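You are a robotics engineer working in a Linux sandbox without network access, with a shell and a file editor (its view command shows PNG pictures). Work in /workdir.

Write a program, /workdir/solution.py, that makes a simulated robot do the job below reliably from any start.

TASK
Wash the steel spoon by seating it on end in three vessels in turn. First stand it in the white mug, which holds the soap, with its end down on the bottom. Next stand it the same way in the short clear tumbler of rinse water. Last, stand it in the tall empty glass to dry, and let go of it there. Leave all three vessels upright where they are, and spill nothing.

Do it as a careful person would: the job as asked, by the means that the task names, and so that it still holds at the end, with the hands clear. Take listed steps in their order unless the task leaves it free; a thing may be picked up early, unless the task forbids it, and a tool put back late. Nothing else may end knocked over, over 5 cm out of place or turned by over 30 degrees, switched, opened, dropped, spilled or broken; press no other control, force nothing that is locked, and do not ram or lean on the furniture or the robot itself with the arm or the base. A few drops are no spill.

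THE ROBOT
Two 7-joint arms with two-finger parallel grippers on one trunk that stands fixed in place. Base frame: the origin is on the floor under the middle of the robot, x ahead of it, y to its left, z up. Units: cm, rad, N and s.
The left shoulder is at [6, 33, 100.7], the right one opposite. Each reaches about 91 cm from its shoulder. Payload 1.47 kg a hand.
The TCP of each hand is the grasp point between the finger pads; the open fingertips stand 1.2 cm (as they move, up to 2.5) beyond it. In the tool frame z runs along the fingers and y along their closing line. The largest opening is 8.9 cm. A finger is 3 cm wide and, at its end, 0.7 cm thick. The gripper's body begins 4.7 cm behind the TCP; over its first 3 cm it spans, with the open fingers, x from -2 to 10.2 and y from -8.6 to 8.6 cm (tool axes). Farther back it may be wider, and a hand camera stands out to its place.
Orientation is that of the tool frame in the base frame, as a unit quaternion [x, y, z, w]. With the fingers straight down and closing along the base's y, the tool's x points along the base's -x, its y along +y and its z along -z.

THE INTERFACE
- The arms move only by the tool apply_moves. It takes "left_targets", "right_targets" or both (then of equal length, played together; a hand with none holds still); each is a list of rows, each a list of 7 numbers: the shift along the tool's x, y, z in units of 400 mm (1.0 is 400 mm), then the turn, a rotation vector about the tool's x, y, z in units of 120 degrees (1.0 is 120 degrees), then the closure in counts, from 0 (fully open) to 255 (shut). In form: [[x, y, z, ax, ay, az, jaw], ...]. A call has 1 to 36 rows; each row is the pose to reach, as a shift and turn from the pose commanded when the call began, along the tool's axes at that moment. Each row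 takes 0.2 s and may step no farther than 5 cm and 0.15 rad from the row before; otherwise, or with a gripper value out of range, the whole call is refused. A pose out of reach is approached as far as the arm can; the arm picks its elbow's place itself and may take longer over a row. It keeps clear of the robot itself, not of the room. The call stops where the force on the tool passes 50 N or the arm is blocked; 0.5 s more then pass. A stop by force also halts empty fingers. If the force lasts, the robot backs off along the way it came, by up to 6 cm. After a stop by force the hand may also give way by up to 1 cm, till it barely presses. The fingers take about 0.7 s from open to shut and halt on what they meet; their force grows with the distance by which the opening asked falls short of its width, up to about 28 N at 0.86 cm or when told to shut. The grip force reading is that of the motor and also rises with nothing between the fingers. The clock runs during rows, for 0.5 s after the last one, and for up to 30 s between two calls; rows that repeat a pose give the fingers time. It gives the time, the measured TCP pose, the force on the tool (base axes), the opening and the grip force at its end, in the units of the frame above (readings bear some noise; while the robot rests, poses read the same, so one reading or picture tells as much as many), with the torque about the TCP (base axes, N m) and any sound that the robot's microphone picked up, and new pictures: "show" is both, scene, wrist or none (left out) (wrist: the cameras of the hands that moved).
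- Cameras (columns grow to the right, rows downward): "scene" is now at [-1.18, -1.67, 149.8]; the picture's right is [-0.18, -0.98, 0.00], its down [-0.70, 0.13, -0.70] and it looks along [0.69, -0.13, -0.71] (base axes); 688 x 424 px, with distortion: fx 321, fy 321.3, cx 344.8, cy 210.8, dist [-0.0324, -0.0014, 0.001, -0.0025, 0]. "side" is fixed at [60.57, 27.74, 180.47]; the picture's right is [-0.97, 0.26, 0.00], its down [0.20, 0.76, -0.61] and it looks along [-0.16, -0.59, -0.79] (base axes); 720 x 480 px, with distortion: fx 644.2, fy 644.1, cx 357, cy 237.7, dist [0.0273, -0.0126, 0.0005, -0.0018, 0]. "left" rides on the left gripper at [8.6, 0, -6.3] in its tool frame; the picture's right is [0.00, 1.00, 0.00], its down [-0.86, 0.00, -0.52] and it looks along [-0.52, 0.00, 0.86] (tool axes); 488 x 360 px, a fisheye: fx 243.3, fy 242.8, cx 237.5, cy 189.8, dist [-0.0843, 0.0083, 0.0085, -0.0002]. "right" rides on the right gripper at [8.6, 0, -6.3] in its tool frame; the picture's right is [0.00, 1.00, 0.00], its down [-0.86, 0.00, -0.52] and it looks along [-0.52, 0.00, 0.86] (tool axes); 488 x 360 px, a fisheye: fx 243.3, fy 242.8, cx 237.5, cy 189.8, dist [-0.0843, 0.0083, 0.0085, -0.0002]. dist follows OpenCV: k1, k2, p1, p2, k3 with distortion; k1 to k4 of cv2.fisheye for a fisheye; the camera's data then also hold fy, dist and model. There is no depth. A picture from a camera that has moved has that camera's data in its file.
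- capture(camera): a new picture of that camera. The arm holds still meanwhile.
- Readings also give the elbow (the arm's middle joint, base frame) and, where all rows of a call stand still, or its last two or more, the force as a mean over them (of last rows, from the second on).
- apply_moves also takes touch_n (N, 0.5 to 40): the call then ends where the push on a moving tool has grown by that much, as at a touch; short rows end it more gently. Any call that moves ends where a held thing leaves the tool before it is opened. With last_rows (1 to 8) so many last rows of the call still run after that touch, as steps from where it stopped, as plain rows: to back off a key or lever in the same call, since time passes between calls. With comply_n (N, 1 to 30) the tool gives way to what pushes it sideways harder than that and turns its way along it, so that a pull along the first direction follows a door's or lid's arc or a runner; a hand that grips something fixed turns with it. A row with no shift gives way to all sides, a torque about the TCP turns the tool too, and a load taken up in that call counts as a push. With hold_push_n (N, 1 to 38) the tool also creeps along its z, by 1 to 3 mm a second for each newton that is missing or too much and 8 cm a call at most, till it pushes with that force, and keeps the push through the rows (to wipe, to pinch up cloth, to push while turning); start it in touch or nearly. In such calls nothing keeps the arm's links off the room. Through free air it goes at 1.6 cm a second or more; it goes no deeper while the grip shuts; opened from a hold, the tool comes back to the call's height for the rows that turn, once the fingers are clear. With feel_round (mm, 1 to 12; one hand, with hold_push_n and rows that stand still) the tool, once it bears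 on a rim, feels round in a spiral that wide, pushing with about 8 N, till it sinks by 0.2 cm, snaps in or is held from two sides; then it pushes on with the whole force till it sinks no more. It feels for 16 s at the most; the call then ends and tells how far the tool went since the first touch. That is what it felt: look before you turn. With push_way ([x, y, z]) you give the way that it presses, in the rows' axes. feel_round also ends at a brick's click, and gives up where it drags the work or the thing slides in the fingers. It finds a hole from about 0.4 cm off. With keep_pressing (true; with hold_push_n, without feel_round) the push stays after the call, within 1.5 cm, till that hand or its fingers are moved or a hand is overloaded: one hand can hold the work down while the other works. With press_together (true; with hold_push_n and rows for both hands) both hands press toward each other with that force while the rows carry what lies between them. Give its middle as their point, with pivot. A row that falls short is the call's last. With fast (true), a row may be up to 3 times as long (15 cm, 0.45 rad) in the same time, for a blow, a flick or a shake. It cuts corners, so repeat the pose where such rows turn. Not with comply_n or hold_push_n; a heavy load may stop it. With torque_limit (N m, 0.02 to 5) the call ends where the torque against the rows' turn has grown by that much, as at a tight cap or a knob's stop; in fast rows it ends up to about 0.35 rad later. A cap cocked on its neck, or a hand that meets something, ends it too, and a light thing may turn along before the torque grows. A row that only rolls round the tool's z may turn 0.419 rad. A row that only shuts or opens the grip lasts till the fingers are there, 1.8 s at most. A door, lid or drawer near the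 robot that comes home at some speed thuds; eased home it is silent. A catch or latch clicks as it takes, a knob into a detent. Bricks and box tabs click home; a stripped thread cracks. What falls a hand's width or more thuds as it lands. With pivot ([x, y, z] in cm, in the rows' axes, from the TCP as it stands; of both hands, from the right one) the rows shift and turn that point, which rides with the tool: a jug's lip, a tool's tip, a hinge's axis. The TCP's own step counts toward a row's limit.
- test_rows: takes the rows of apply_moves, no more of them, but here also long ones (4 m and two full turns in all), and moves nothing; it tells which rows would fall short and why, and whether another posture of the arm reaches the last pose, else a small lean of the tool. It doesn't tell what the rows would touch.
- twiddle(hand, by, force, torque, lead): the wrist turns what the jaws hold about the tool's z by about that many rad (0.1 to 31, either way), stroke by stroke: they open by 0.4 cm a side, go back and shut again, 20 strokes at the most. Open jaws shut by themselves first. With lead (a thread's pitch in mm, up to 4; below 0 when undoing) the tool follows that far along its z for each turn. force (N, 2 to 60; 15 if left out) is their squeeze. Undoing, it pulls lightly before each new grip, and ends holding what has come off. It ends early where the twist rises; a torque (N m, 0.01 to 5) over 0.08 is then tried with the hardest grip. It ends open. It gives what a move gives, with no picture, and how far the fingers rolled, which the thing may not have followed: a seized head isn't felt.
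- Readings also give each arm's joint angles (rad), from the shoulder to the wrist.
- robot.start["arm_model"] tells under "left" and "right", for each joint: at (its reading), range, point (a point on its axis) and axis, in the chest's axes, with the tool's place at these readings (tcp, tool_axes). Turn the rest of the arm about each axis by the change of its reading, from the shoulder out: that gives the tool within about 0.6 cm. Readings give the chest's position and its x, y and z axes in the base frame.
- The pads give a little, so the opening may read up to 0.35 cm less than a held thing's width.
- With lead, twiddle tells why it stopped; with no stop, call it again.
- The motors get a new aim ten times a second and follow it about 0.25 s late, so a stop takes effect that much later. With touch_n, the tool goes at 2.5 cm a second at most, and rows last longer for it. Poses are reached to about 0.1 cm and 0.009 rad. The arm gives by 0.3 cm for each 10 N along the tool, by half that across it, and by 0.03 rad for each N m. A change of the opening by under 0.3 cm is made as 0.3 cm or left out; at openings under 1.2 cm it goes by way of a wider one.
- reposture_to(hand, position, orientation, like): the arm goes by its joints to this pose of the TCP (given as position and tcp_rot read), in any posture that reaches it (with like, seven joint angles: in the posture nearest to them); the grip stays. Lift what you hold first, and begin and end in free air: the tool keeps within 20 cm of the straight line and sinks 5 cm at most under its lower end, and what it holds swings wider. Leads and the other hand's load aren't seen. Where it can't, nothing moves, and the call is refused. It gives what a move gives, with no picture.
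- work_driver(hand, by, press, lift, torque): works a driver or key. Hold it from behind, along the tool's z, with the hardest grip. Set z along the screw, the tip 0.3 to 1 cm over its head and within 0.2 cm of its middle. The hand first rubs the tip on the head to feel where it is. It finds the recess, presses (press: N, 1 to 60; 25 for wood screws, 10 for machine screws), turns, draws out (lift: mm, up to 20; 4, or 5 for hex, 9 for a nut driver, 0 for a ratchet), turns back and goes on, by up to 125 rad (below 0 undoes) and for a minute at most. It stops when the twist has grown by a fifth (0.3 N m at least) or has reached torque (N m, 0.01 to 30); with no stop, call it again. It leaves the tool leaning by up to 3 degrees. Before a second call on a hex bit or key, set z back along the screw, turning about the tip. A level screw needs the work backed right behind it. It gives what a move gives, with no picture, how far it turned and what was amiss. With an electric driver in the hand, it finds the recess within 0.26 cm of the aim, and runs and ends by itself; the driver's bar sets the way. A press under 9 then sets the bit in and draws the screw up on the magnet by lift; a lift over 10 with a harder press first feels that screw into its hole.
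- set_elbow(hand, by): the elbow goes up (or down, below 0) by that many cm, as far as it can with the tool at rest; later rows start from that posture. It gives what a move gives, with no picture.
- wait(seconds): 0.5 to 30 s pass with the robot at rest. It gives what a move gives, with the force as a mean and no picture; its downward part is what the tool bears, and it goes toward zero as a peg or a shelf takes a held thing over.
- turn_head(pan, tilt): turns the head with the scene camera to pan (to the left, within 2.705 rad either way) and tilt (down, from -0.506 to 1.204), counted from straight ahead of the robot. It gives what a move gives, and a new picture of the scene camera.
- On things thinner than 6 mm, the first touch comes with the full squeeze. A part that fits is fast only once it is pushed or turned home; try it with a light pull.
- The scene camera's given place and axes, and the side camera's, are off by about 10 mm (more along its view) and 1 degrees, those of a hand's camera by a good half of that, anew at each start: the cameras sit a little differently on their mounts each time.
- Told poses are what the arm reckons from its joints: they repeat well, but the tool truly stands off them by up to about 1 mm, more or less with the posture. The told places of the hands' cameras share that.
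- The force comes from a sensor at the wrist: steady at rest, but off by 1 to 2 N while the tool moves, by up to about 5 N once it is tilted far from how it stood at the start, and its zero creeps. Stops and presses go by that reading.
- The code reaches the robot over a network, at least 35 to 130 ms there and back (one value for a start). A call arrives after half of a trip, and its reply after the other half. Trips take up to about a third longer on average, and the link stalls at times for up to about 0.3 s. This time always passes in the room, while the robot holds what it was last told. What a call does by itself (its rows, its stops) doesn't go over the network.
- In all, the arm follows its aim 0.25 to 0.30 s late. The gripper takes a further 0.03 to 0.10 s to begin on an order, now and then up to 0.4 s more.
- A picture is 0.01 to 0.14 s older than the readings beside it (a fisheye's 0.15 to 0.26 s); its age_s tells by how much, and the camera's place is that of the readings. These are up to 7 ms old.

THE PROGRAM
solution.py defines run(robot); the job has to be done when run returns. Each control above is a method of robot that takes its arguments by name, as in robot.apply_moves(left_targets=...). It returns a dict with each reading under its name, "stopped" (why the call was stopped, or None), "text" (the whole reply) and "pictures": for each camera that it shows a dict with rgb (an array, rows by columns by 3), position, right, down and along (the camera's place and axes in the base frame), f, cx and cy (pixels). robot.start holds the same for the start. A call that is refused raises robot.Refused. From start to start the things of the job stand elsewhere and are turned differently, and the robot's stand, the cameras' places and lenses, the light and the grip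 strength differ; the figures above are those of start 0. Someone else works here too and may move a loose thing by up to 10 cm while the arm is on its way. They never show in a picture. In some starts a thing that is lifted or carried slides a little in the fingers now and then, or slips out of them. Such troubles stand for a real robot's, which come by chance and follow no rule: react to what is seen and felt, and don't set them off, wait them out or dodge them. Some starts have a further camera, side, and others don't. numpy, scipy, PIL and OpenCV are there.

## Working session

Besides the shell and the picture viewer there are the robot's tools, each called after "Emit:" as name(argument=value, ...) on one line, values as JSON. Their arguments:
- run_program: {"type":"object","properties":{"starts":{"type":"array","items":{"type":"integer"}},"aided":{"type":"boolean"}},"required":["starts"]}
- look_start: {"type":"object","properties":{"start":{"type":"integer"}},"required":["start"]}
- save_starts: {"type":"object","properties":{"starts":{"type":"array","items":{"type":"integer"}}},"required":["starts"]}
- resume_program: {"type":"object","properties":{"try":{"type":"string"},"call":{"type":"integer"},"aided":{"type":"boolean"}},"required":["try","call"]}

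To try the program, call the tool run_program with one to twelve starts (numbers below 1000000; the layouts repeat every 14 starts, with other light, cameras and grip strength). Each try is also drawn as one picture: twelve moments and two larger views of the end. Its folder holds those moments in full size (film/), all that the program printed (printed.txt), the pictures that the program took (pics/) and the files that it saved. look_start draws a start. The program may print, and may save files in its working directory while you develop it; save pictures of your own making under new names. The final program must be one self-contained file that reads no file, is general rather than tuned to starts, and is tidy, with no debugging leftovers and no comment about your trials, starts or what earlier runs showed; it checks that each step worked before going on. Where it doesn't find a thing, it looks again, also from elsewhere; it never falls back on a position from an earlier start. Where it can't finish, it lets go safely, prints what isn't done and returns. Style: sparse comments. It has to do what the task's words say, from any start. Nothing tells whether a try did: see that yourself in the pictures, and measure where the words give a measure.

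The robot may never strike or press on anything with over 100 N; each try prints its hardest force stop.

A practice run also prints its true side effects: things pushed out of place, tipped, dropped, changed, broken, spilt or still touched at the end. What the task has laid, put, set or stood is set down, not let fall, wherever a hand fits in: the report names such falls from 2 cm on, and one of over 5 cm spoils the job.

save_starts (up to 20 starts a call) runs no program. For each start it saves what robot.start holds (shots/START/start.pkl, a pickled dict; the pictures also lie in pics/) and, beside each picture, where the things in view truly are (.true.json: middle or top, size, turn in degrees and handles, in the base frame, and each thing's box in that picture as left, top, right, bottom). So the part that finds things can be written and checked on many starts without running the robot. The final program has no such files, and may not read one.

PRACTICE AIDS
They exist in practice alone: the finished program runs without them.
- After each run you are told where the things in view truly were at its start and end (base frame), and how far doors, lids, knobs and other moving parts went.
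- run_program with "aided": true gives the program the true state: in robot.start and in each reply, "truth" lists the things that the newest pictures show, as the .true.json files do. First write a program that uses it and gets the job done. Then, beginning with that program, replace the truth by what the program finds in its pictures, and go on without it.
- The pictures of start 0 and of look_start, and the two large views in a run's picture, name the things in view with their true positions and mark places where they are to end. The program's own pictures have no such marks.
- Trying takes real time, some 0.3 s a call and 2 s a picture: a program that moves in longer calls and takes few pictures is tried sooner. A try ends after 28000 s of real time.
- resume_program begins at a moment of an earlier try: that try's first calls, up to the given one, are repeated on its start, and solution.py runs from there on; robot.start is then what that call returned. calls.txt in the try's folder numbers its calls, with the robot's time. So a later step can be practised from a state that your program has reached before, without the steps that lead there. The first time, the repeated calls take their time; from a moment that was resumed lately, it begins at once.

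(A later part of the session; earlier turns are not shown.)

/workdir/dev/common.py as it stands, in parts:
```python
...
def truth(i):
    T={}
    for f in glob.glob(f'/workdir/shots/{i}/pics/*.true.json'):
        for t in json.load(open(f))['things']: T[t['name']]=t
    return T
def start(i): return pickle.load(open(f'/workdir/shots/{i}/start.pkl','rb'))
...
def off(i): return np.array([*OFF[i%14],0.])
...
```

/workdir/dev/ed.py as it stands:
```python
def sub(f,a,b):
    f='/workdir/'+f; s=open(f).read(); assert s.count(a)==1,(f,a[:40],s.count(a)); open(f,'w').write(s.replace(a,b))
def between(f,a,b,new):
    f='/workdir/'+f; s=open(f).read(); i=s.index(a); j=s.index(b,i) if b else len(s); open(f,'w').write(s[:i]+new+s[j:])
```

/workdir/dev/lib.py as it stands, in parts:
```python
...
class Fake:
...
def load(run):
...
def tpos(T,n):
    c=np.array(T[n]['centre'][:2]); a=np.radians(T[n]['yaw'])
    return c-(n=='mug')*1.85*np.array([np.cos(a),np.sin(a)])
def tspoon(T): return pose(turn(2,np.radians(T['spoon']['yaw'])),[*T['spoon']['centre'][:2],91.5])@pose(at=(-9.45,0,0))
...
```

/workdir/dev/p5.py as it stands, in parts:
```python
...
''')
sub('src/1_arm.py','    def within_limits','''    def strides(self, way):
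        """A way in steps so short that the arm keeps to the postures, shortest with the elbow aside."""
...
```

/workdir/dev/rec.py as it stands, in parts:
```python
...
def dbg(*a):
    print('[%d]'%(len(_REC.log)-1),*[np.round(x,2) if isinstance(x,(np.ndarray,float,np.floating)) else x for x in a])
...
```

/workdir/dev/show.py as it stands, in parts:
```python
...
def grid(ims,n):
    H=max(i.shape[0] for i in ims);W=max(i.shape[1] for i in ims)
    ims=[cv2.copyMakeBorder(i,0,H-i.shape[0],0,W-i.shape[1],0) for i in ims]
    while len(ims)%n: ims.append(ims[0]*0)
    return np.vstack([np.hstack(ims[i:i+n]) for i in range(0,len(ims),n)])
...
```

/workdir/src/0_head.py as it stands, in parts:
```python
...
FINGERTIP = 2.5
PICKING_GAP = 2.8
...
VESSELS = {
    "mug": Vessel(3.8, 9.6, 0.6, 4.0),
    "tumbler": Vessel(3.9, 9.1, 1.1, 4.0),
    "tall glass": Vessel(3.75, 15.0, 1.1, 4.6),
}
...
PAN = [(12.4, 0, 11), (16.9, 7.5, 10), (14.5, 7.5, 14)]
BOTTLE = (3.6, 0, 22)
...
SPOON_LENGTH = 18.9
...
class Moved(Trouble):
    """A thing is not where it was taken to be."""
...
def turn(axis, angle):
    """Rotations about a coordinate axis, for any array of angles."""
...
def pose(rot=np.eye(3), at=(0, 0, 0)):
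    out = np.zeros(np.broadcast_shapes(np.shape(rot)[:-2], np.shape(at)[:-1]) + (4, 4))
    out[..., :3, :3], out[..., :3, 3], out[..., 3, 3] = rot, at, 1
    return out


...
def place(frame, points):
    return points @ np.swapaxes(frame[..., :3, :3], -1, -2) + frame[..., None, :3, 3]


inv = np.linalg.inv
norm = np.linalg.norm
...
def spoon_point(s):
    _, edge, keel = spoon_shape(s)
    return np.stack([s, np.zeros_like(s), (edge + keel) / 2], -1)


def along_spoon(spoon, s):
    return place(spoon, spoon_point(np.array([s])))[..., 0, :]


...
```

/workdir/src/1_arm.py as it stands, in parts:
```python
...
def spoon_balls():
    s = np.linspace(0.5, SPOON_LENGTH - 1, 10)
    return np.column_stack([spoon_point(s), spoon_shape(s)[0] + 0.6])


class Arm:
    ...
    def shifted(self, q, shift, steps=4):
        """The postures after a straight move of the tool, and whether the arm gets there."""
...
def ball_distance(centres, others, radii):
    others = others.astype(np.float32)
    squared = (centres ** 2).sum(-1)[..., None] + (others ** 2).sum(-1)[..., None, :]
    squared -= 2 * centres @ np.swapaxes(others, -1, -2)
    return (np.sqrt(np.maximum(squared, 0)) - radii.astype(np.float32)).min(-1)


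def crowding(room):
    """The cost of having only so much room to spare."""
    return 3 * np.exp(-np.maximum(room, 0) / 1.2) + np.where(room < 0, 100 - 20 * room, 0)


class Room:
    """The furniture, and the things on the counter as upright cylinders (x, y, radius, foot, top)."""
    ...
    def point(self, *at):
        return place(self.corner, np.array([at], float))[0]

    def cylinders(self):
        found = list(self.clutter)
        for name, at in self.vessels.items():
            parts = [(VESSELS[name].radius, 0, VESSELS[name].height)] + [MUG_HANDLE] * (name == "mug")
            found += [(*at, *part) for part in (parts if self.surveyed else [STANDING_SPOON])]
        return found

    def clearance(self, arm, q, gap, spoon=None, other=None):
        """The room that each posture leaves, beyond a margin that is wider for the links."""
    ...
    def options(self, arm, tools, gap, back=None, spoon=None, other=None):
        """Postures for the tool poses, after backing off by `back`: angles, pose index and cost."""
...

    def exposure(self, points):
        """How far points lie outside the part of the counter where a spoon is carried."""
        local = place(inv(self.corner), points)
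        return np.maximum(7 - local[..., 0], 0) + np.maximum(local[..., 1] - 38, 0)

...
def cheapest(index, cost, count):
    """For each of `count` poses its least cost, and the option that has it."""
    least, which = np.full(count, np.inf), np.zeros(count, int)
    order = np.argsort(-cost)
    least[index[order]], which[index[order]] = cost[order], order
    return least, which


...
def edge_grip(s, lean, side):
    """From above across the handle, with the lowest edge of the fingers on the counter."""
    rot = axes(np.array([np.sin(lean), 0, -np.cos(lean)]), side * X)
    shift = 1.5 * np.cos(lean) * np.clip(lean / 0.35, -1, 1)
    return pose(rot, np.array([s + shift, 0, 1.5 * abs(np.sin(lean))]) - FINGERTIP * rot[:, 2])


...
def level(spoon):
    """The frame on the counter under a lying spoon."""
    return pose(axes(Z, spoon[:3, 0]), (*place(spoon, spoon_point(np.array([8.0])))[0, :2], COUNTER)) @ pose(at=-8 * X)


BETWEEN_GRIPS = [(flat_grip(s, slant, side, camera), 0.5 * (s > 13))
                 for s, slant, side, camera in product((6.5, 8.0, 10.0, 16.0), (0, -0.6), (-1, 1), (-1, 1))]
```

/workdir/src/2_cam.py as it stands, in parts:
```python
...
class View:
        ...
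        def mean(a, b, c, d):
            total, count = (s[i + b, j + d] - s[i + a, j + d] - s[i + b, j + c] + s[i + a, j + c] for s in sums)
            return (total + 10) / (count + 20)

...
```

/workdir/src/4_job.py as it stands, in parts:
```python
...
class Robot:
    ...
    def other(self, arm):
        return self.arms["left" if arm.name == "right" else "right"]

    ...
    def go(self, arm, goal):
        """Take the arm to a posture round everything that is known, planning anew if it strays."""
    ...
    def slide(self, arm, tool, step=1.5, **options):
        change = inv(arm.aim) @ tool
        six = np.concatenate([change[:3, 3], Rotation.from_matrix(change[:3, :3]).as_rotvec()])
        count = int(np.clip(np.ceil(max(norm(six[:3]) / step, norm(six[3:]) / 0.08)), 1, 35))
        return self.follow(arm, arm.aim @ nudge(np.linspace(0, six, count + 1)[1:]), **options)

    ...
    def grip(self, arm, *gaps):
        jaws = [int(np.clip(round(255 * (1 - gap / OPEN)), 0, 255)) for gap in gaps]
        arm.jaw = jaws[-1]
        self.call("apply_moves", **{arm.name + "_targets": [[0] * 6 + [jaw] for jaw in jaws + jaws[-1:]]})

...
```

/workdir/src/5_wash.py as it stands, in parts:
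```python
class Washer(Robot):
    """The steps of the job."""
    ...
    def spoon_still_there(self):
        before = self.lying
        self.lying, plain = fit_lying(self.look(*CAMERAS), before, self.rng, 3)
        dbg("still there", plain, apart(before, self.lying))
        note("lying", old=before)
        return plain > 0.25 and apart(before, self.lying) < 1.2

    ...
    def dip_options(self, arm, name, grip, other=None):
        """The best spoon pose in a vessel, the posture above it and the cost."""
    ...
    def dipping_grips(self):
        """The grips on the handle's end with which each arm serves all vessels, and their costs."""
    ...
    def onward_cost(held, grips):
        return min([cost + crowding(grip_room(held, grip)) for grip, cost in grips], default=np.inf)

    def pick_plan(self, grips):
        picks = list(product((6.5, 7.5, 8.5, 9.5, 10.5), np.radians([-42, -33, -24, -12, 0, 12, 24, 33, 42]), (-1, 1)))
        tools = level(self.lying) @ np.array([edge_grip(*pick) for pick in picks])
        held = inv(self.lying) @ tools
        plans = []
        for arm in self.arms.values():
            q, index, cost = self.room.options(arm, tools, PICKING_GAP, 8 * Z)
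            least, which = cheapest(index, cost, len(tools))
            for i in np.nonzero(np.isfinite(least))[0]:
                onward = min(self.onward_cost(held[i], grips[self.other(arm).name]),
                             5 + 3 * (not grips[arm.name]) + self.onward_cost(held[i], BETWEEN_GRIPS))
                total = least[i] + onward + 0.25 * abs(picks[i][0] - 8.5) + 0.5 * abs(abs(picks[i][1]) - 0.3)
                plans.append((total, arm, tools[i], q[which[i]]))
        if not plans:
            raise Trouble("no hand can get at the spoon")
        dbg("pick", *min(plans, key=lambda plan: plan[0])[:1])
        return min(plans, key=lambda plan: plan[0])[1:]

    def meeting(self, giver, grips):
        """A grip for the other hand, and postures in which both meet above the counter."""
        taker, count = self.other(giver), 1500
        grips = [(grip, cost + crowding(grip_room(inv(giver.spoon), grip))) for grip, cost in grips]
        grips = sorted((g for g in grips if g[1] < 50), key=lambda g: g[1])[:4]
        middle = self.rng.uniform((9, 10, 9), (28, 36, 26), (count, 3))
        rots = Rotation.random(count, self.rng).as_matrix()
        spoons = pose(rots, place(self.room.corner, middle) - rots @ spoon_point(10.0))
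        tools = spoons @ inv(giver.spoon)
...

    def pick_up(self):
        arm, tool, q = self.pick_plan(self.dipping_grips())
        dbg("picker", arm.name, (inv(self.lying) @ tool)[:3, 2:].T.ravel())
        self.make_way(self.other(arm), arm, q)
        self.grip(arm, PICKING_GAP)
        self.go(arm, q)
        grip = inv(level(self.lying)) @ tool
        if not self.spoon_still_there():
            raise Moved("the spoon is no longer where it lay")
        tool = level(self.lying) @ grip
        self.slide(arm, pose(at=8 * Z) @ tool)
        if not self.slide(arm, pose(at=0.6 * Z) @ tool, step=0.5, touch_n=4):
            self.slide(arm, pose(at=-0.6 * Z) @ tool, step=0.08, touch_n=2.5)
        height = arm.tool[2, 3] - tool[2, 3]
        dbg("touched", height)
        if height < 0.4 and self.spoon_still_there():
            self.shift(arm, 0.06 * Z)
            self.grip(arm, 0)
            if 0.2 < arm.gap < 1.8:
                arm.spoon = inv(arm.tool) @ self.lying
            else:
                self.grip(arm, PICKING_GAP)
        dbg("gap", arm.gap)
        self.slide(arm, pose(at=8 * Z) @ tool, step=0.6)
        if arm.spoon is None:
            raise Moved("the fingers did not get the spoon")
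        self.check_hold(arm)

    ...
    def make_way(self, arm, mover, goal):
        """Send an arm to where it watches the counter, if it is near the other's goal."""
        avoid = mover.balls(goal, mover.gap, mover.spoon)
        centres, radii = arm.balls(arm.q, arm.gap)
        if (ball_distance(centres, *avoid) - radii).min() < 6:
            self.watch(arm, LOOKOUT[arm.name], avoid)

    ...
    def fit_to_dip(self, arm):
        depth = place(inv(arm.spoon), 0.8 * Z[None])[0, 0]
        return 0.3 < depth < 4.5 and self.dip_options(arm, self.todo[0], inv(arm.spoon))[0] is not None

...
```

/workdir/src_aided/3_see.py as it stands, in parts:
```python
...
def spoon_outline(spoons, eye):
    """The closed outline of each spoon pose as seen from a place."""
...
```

View /tmp/s.png

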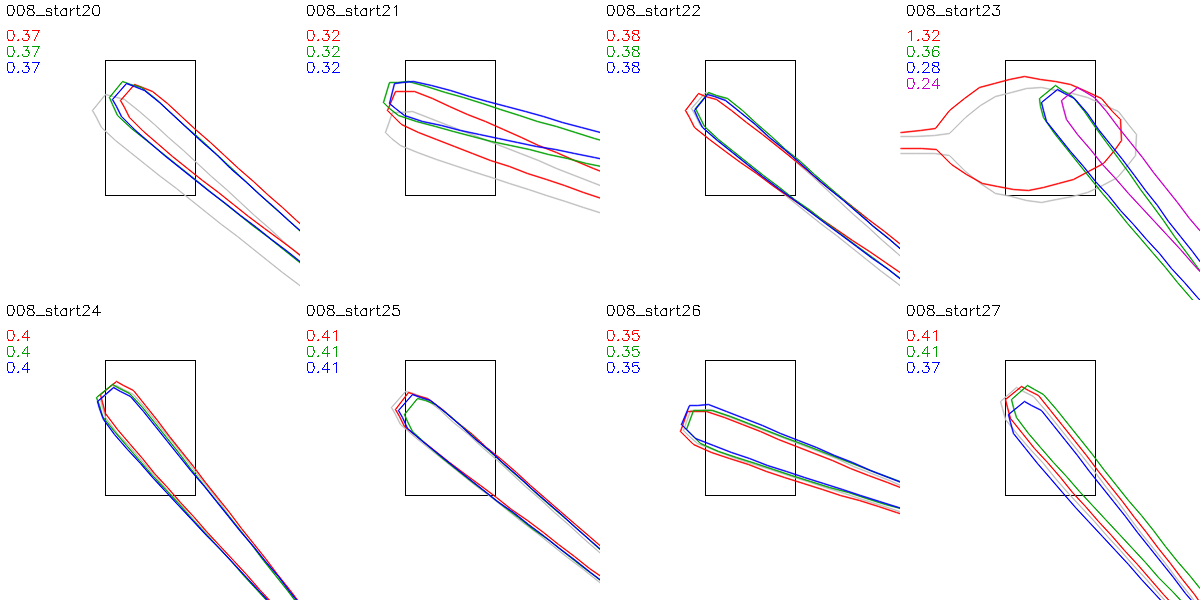

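```bash
cd /workdir/dev; python3 - <<'EOF'
from ed import *
between('src/5_wash.py','    def fit_to_dip','    def advance','''    def fit_to_dip(self, arm):
        """Whether the pads hold the handle's end, and enough of it for the ways still to go."""
        s = np.arange(0, SPOON_LENGTH, 0.1)
        x, _, z = place(arm.spoon, spoon_point(s)).T
        pinched = s[(np.abs(x) < 1.5) & (z > -2) & (z < FINGERTIP)]
        return (0.1 * len(pinched) > 0.6 + 0.7 * len(self.todo) and pinched[0] < 2.5
                and self.dip_options(arm, self.todo[0], inv(arm.spoon))[0] is not None)

''')
EOF
cat > feas2.py <<'EOF'
from lib import *
import sys,lib
def setup(i):
    J=Washer(Fake(start(i))); R=J.room=Room(pose(at=off(i)+[42,-38,91.5])); T=truth(i)
    for n in VESSELS: R.vessels[n]=tpos(T,n)
    R.clutter=[(*R.point(x,y,0)[:2],*p) for x,y in ((13.2,57),(38.8,54.3)) for p in PAN]+[(*R.point(39.2,10,0)[:2],*BOTTLE)]; R.surveyed=True
    a=np.radians(T['mug']['yaw'])
    real=[(*R.vessels[n],4) for n in VESSELS]+[(*(R.vessels['mug']+6*np.array([np.cos(a),np.sin(a)])),1.7)]+[(*R.point(x,y,0)[:2],r) for x,y,r in ((13.2,57,12.4),(17.6,44.2,4),(38.8,54.3,12.4),(39.2,10,3.1),(46,26,2.3),(52,11,8),(58,33,4))]
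    return J,T,np.array(real)
if __name__=='__main__':
  rng=np.random.default_rng(1); last=[0]; lib.dbg=lambda *a: last.__setitem__(0,a[1]) if a[0]=='pick' else 0; out=[]
  for i in map(int,sys.argv[1:]):
    J,T,real=setup(i); grips=J.dipping_grips(); res=[]
    while len(res)<16:
        d=turn(2,rng.uniform(0,7))@X*rng.uniform(4,10); S=pose(at=d)@tspoon(T)@pose(turn(2,rng.normal()*.1),10*X)@pose(at=-10*X)
        o=spoon_outline(S[None],S[:3,3]+100*Z)[0]; gap=(norm(o[:,None,:2]-real[:,:2],axis=2)-real[:,2]).min()
        if gap<1 or place(inv(J.room.corner),o)[:,0].min()<1: continue
        J.lying=S
        try: J.pick_plan(grips); c=last[0]
        except Trouble: c=np.inf
        res.append(c); out.append((i,S,c))
    print(i,np.sort(res).round(0),flush=True)
  pickle.dump(out,open(f'/tmp/feas{sys.argv[1]}.pkl','wb'))
EOF
export OMP_NUM_THREADS=1; time (python3 feas2.py 0 1 2 3 4 5 6 & python3 feas2.py 7 8 9 10 11 12 13; wait)
cat > feas3.py <<'EOF'
from feas2 import *
O=pickle.load(open('/tmp/feas0.pkl','rb'))+pickle.load(open('/tmp/feas7.pkl','rb')); ims=[]
for i in range(14):
    J,T,real=setup(i); im=np.full((290,330,3),255,np.uint8); c=J.room.corner[:2,3]; px=lambda p:np.int32(np.c_[320-5*(p[:,1]-c[1]),280-5*(p[:,0]-c[0])])
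    for r in real: cv2.circle(im,px(r[None])[0].tolist(),int(5*r[2]),(0,0,0))
    for j,S,cost in O:
        if j==i: cv2.polylines(im,[px(spoon_outline(S[None],S[:3,3]+100*Z)[0])],True,(0,0,255) if cost>50 else (255,100,0) if cost>9 else (200,230,200),1,cv2.LINE_AA)
    cv2.putText(im,str(i),(5,15),0,.5,(0,0,0)); im[-1]=0; im[:,-1]=0; ims.append(im)
cv2.imwrite('/tmp/s.png',grid(ims,5)); print(np.mean([o[2]>50 for o in O]))
EOF
python3 feas3.py
```

```text
0 [3. 3. 3. 4. 4. 4. 4. 4. 5. 5. 5. 5. 5. 5. 6. 6.]
7 [ 3.  3.  3.  3.  3.  3.  4.  4.  4.  4.  5.  8. inf inf inf inf]
1 [ 3.  4.  4.  4.  8.  8.  8.  9.  9. inf inf inf inf inf inf inf]
8 [ 3.  3.  4.  4.  4.  4.  4.  5.  5.  7. inf inf inf inf inf inf]
2 [ 4.  4.  4.  4.  4.  4.  4.  4.  5.  5.  5.  5.  6. inf inf inf]
9 [ 3.  3.  3.  4.  5.  5.  6.  6.  7.  7.  7. inf inf inf inf inf]
3 [ 4.  4.  5.  5.  5.  7.  8. inf inf inf inf inf inf inf inf inf]
10 [ 4.  4.  4.  4.  4.  5.  5.  5. inf inf inf inf inf inf inf inf]
4 [3. 4. 4. 4. 4. 4. 6. 6. 6. 6. 6. 6. 6. 6. 7. 8.]
11 [ 3.  3.  3.  3.  3.  3.  3.  3.  4.  4.  4.  4.  5.  6. inf inf]
5 [ 3.  3.  3.  4.  4.  4.  4.  4.  4.  5.  6. inf inf inf inf inf]
6 [ 3.  4.  4.  4.  4.  4.  5.  5.  5.  5.  7.  7.  8. inf inf inf]
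12 [ 3.  3.  4.  4.  4.  4.  5.  5.  6.  6. inf inf inf inf inf inf]
13 [ 3.  3.  3.  3.  3.  4.  4.  4.  4.  4.  5. inf inf inf inf inf]
0.28125
real	1m33.476s
user	2m49.132s
sys	0m0.889s
```

View /tmp/s.png

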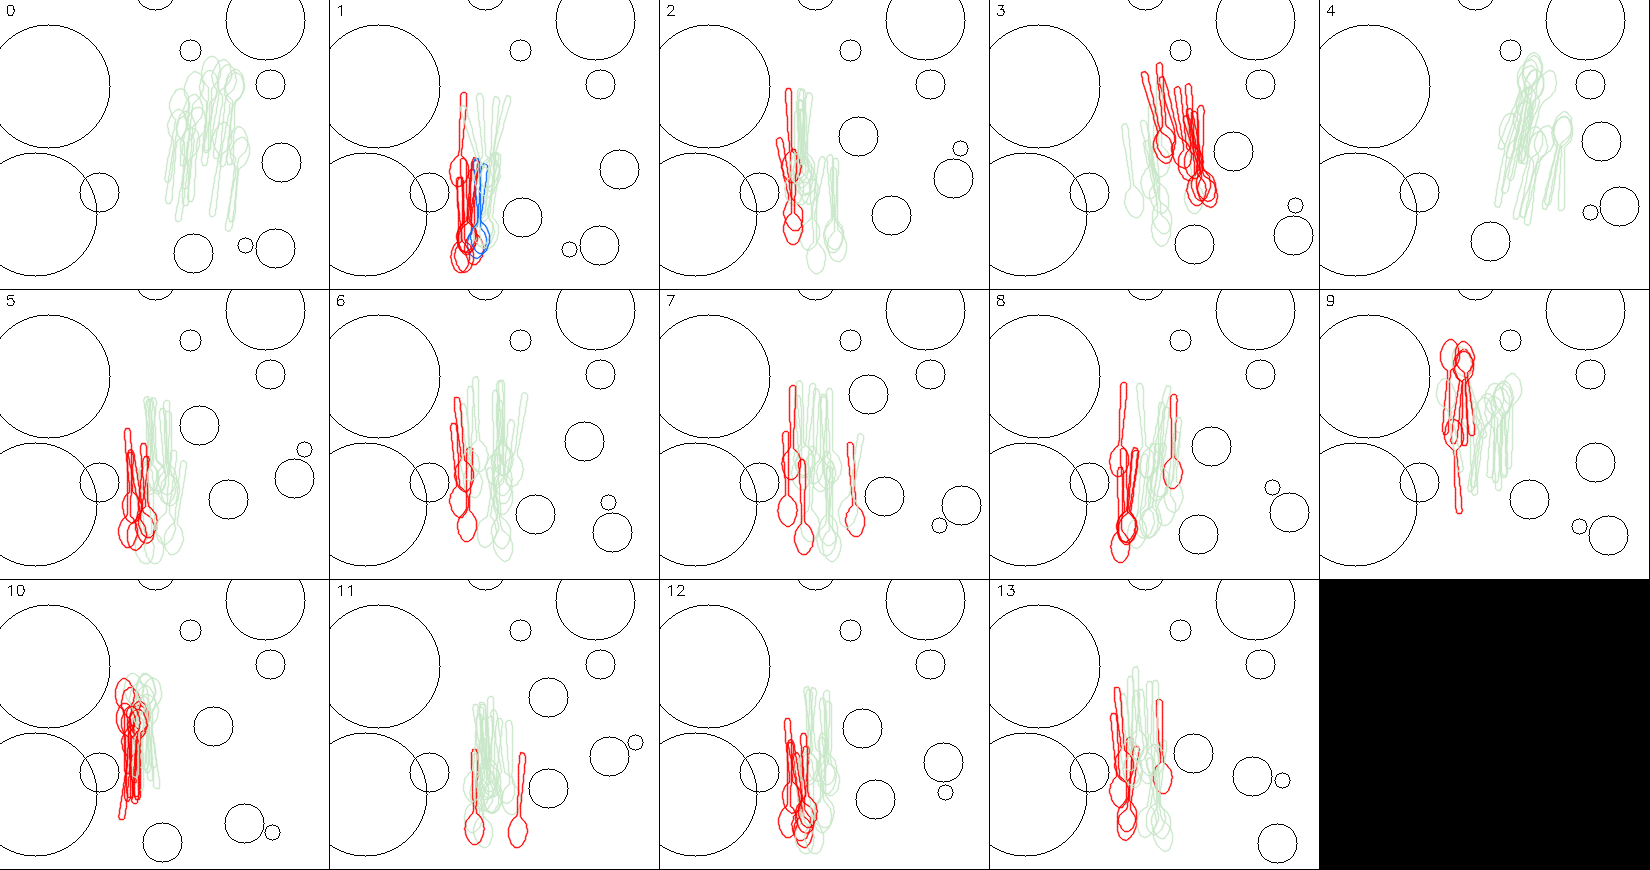

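```bash
cd /workdir/dev; cat > p6.py <<'EOF'
from ed import *
f='src/5_wash.py'
between(f,'    def pick_plan','    def meeting','''    def pick_plan(self, lying, grips):
        """The cost of the best grip on a lying spoon, its arm, its tool pose and the posture above it."""
        picks = list(product((6.5, 7.5, 8.5, 9.5, 10.5), np.radians([-42, -33, -24, -12, 0, 12, 24, 33, 42]), (-1, 1)))
        tools = level(lying) @ np.array([edge_grip(*pick) for pick in picks])
        held = inv(lying) @ tools
        plans = [(np.inf, None, None, None)]
        for arm in self.arms.values():
            q, index, cost = self.room.options(arm, tools, PICKING_GAP, 8 * Z)
            least, which = cheapest(index, cost, len(tools))
            for i in np.nonzero(np.isfinite(least))[0]:
                onward = self.onward_cost(held[i], grips[self.other(arm).name])
                if onward > 5:
                    onward = min(onward, 5 + 3 * (not grips[arm.name]) + self.onward_cost(held[i], BETWEEN_GRIPS))
                total = least[i] + onward + 0.25 * abs(picks[i][0] - 8.5) + 0.5 * abs(abs(picks[i][1]) - 0.3)
                plans.append((total, arm, tools[i], q[which[i]]))
        return min(plans, key=lambda plan: plan[0])

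    def pull_plan(self, grips):
        """How a shut hand, its tip in the bowl, can draw the spoon to where it can be picked up."""
        yaw, lean, roll = self.rng.uniform(0, (2 * np.pi, 0.9, 2 * np.pi), (600, 3)).T
        rots = turn(2, yaw) @ turn(1, np.pi - lean) @ turn(2, roll)
        tips = FINGERTIP * Z - np.clip(rots[:, 2] / 0.3, -1, 1) * (1.5, 0.7, 0)
        tools = pose(rots, along_spoon(self.lying, 15.6) - np.einsum("nij,nj->ni", rots, tips))
        above = [(arm, *self.room.options(arm, tools, 0, 8 * Z)) for arm in self.arms.values()]
        plans = [(np.inf, None, None, None, None)]
        for length, bearing in product((4, 7, 11), np.arange(12) * np.pi / 6):
            pull, hands = length * turn(2, bearing) @ X, []
            leeway = [self.room.leeway(pose(at=share * pull) @ self.lying) for share in np.linspace(0, 1, 5)]
            for arm, q, index, cost in above if min(leeway[1:]) > min(leeway[0], 0.5) else ():
                for shift in (pull / 2 - 8 * Z, pull - 8 * Z, pull) if len(q) else ():
                    there, reached = arm.shifted(q, shift)
                    cost = cost + crowding(np.where(reached, self.room.clearance(arm, there, 0), -1)) / 3
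                hands += [(cost[k], arm, tools[index[k]], q[k], pull) for k in np.argsort(cost)[:1] if cost[k] < 30]
            if hands:
                cost, *hand = min(hands, key=lambda plan: plan[0])
                plans.append((cost + 0.1 * length + self.pick_plan(pose(at=pull) @ self.lying, grips)[0], *hand))
        return min(plans, key=lambda plan: plan[0])

''')
sub(f,'''        arm, tool, q = self.pick_plan(self.dipping_grips())
        dbg("picker", arm.name,''','''        grips = self.dipping_grips()
        cost, arm, tool, q = self.pick_plan(self.lying, grips)
        if cost > 12:
            return self.pull_clear(grips)
        dbg("picker", cost, arm.name,''')
sub(f,'''        self.slide(arm, pose(at=8 * Z) @ tool)
        if not self.slide(arm, pose(at=0.6 * Z) @ tool, step=0.5, touch_n=4):
            self.slide(arm, pose(at=-0.6 * Z) @ tool, step=0.08, touch_n=2.5)
        height = arm.tool[2, 3] - tool[2, 3]
        dbg("touched", height)
        if height < 0.4 and self.spoon_still_there():''','''        if self.touch_down(arm, tool) < 0.4 and self.spoon_still_there():''')
sub(f,'    def pick_up(self):','''    def touch_down(self, arm, tool):
        """Come down on a tool pose until something is felt. Gives the height above it."""
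        self.slide(arm, pose(at=8 * Z) @ tool)
        if not self.slide(arm, pose(at=0.8 * Z) @ tool, step=0.5, touch_n=4):
            self.slide(arm, pose(at=-0.9 * Z) @ tool, step=0.08, touch_n=2.5)
        dbg("touched", arm.tool[2, 3] - tool[2, 3])
        return arm.tool[2, 3] - tool[2, 3]

    def pull_clear(self, grips):
        cost, arm, tool, q, pull = self.pull_plan(grips)
        if cost > 50:
            raise Moved("no hand can get at the spoon")
        dbg("pull", cost, arm.name, pull, tool[:3, 2])
        self.make_way(self.other(arm), arm, q)
        self.grip(arm, 0.3)
        self.go(arm, q)
        if not self.spoon_still_there():
            raise Moved("the spoon is no longer where it lay")
        if self.touch_down(arm, tool) < 1.0:
            self.shift(arm, pull, step=0.4, touch_n=10)
            self.lying = pose(at=(arm.tool - tool)[:3, 3] * (1, 1, 0)) @ self.lying
        self.shift(arm, 8 * Z, step=0.6)

    def pick_up(self):''')
sub('src/1_arm.py','    def exposure','''    def leeway(self, lying):
        """The least distance from a lying spoon to what stands on the counter, and to the counter's edges."""
        balls = spoon_balls()
        centres, things = place(lying, balls[:, :3]), np.array([c for c in self.cylinders() if c[3] == 0])
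        gaps = ball_distance(centres[:, :2], things[:, :2], things[:, 2])
        return (np.minimum(gaps, place(inv(self.corner), centres)[:, :2].min(1)) - balls[:, 3]).min()

    def exposure''')
sub('dev/feas2.py','''        try: J.pick_plan(grips); c=last[0]
        except Trouble: c=np.inf
''','''        c=J.pick_plan(S,grips)[0]
        if c>12: c=10+J.pull_plan(grips)[0]
''')
EOF
python3 p6.py; export OMP_NUM_THREADS=1; time (python3 feas2.py 0 1 2 3 4 5 6 & python3 feas2.py 7 8 9 10 11 12 13; wait); python3 feas3.py
```

```text
0 [3. 3. 3. 4. 4. 4. 4. 4. 5. 5. 5. 5. 5. 5. 6. 6.]
7 [ 3.  3.  3.  3.  3.  3.  4.  4.  4.  4.  5.  8. 14. 15. 15. 17.]
1 [ 3.  4.  4.  4.  8.  8.  8.  9.  9. 15. 16. 16. 16. 16. 17. 17.]
8 [ 3.  3.  4.  4.  4.  4.  4.  5.  5.  7. 15. 16. 16. 16. 16. 16.]
2 [ 4.  4.  4.  4.  4.  4.  4.  4.  5.  5.  5.  5.  6. 15. 16. 16.]
3 [ 4.  4.  5.  5.  5.  7.  8. 16. 16. 16. 17. 17. 17. 17. 18. 18.]
9 [ 3.  3.  3.  4.  5.  5.  6.  6.  7.  7.  7. 15. 17. 18. inf inf]
4 [3. 4. 4. 4. 4. 4. 6. 6. 6. 6. 6. 6. 6. 6. 7. 8.]
10 [ 4.  4.  4.  4.  4.  5.  5.  5. 16. 16. 16. 17. 18. 19. inf inf]
11 [ 3.  3.  3.  3.  3.  3.  3.  3.  4.  4.  4.  4.  5.  6. 14. 15.]
5 [ 3.  3.  3.  4.  4.  4.  4.  4.  4.  5.  6. 14. 14. 14. 15. 16.]
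6 [ 3.  4.  4.  4.  4.  4.  5.  5.  5.  5.  7.  7.  8. 15. 15. 17.]
12 [ 3.  3.  4.  4.  4.  4.  5.  5.  6.  6. 14. 14. 14. 15. 16. 17.]
13 [ 3.  3.  3.  3.  3.  4.  4.  4.  4.  4.  5. 14. 14. 15. 17. 17.]
0.017857142857142856
real	4m40.425s
user	7m59.141s
sys	0m3.776s
```

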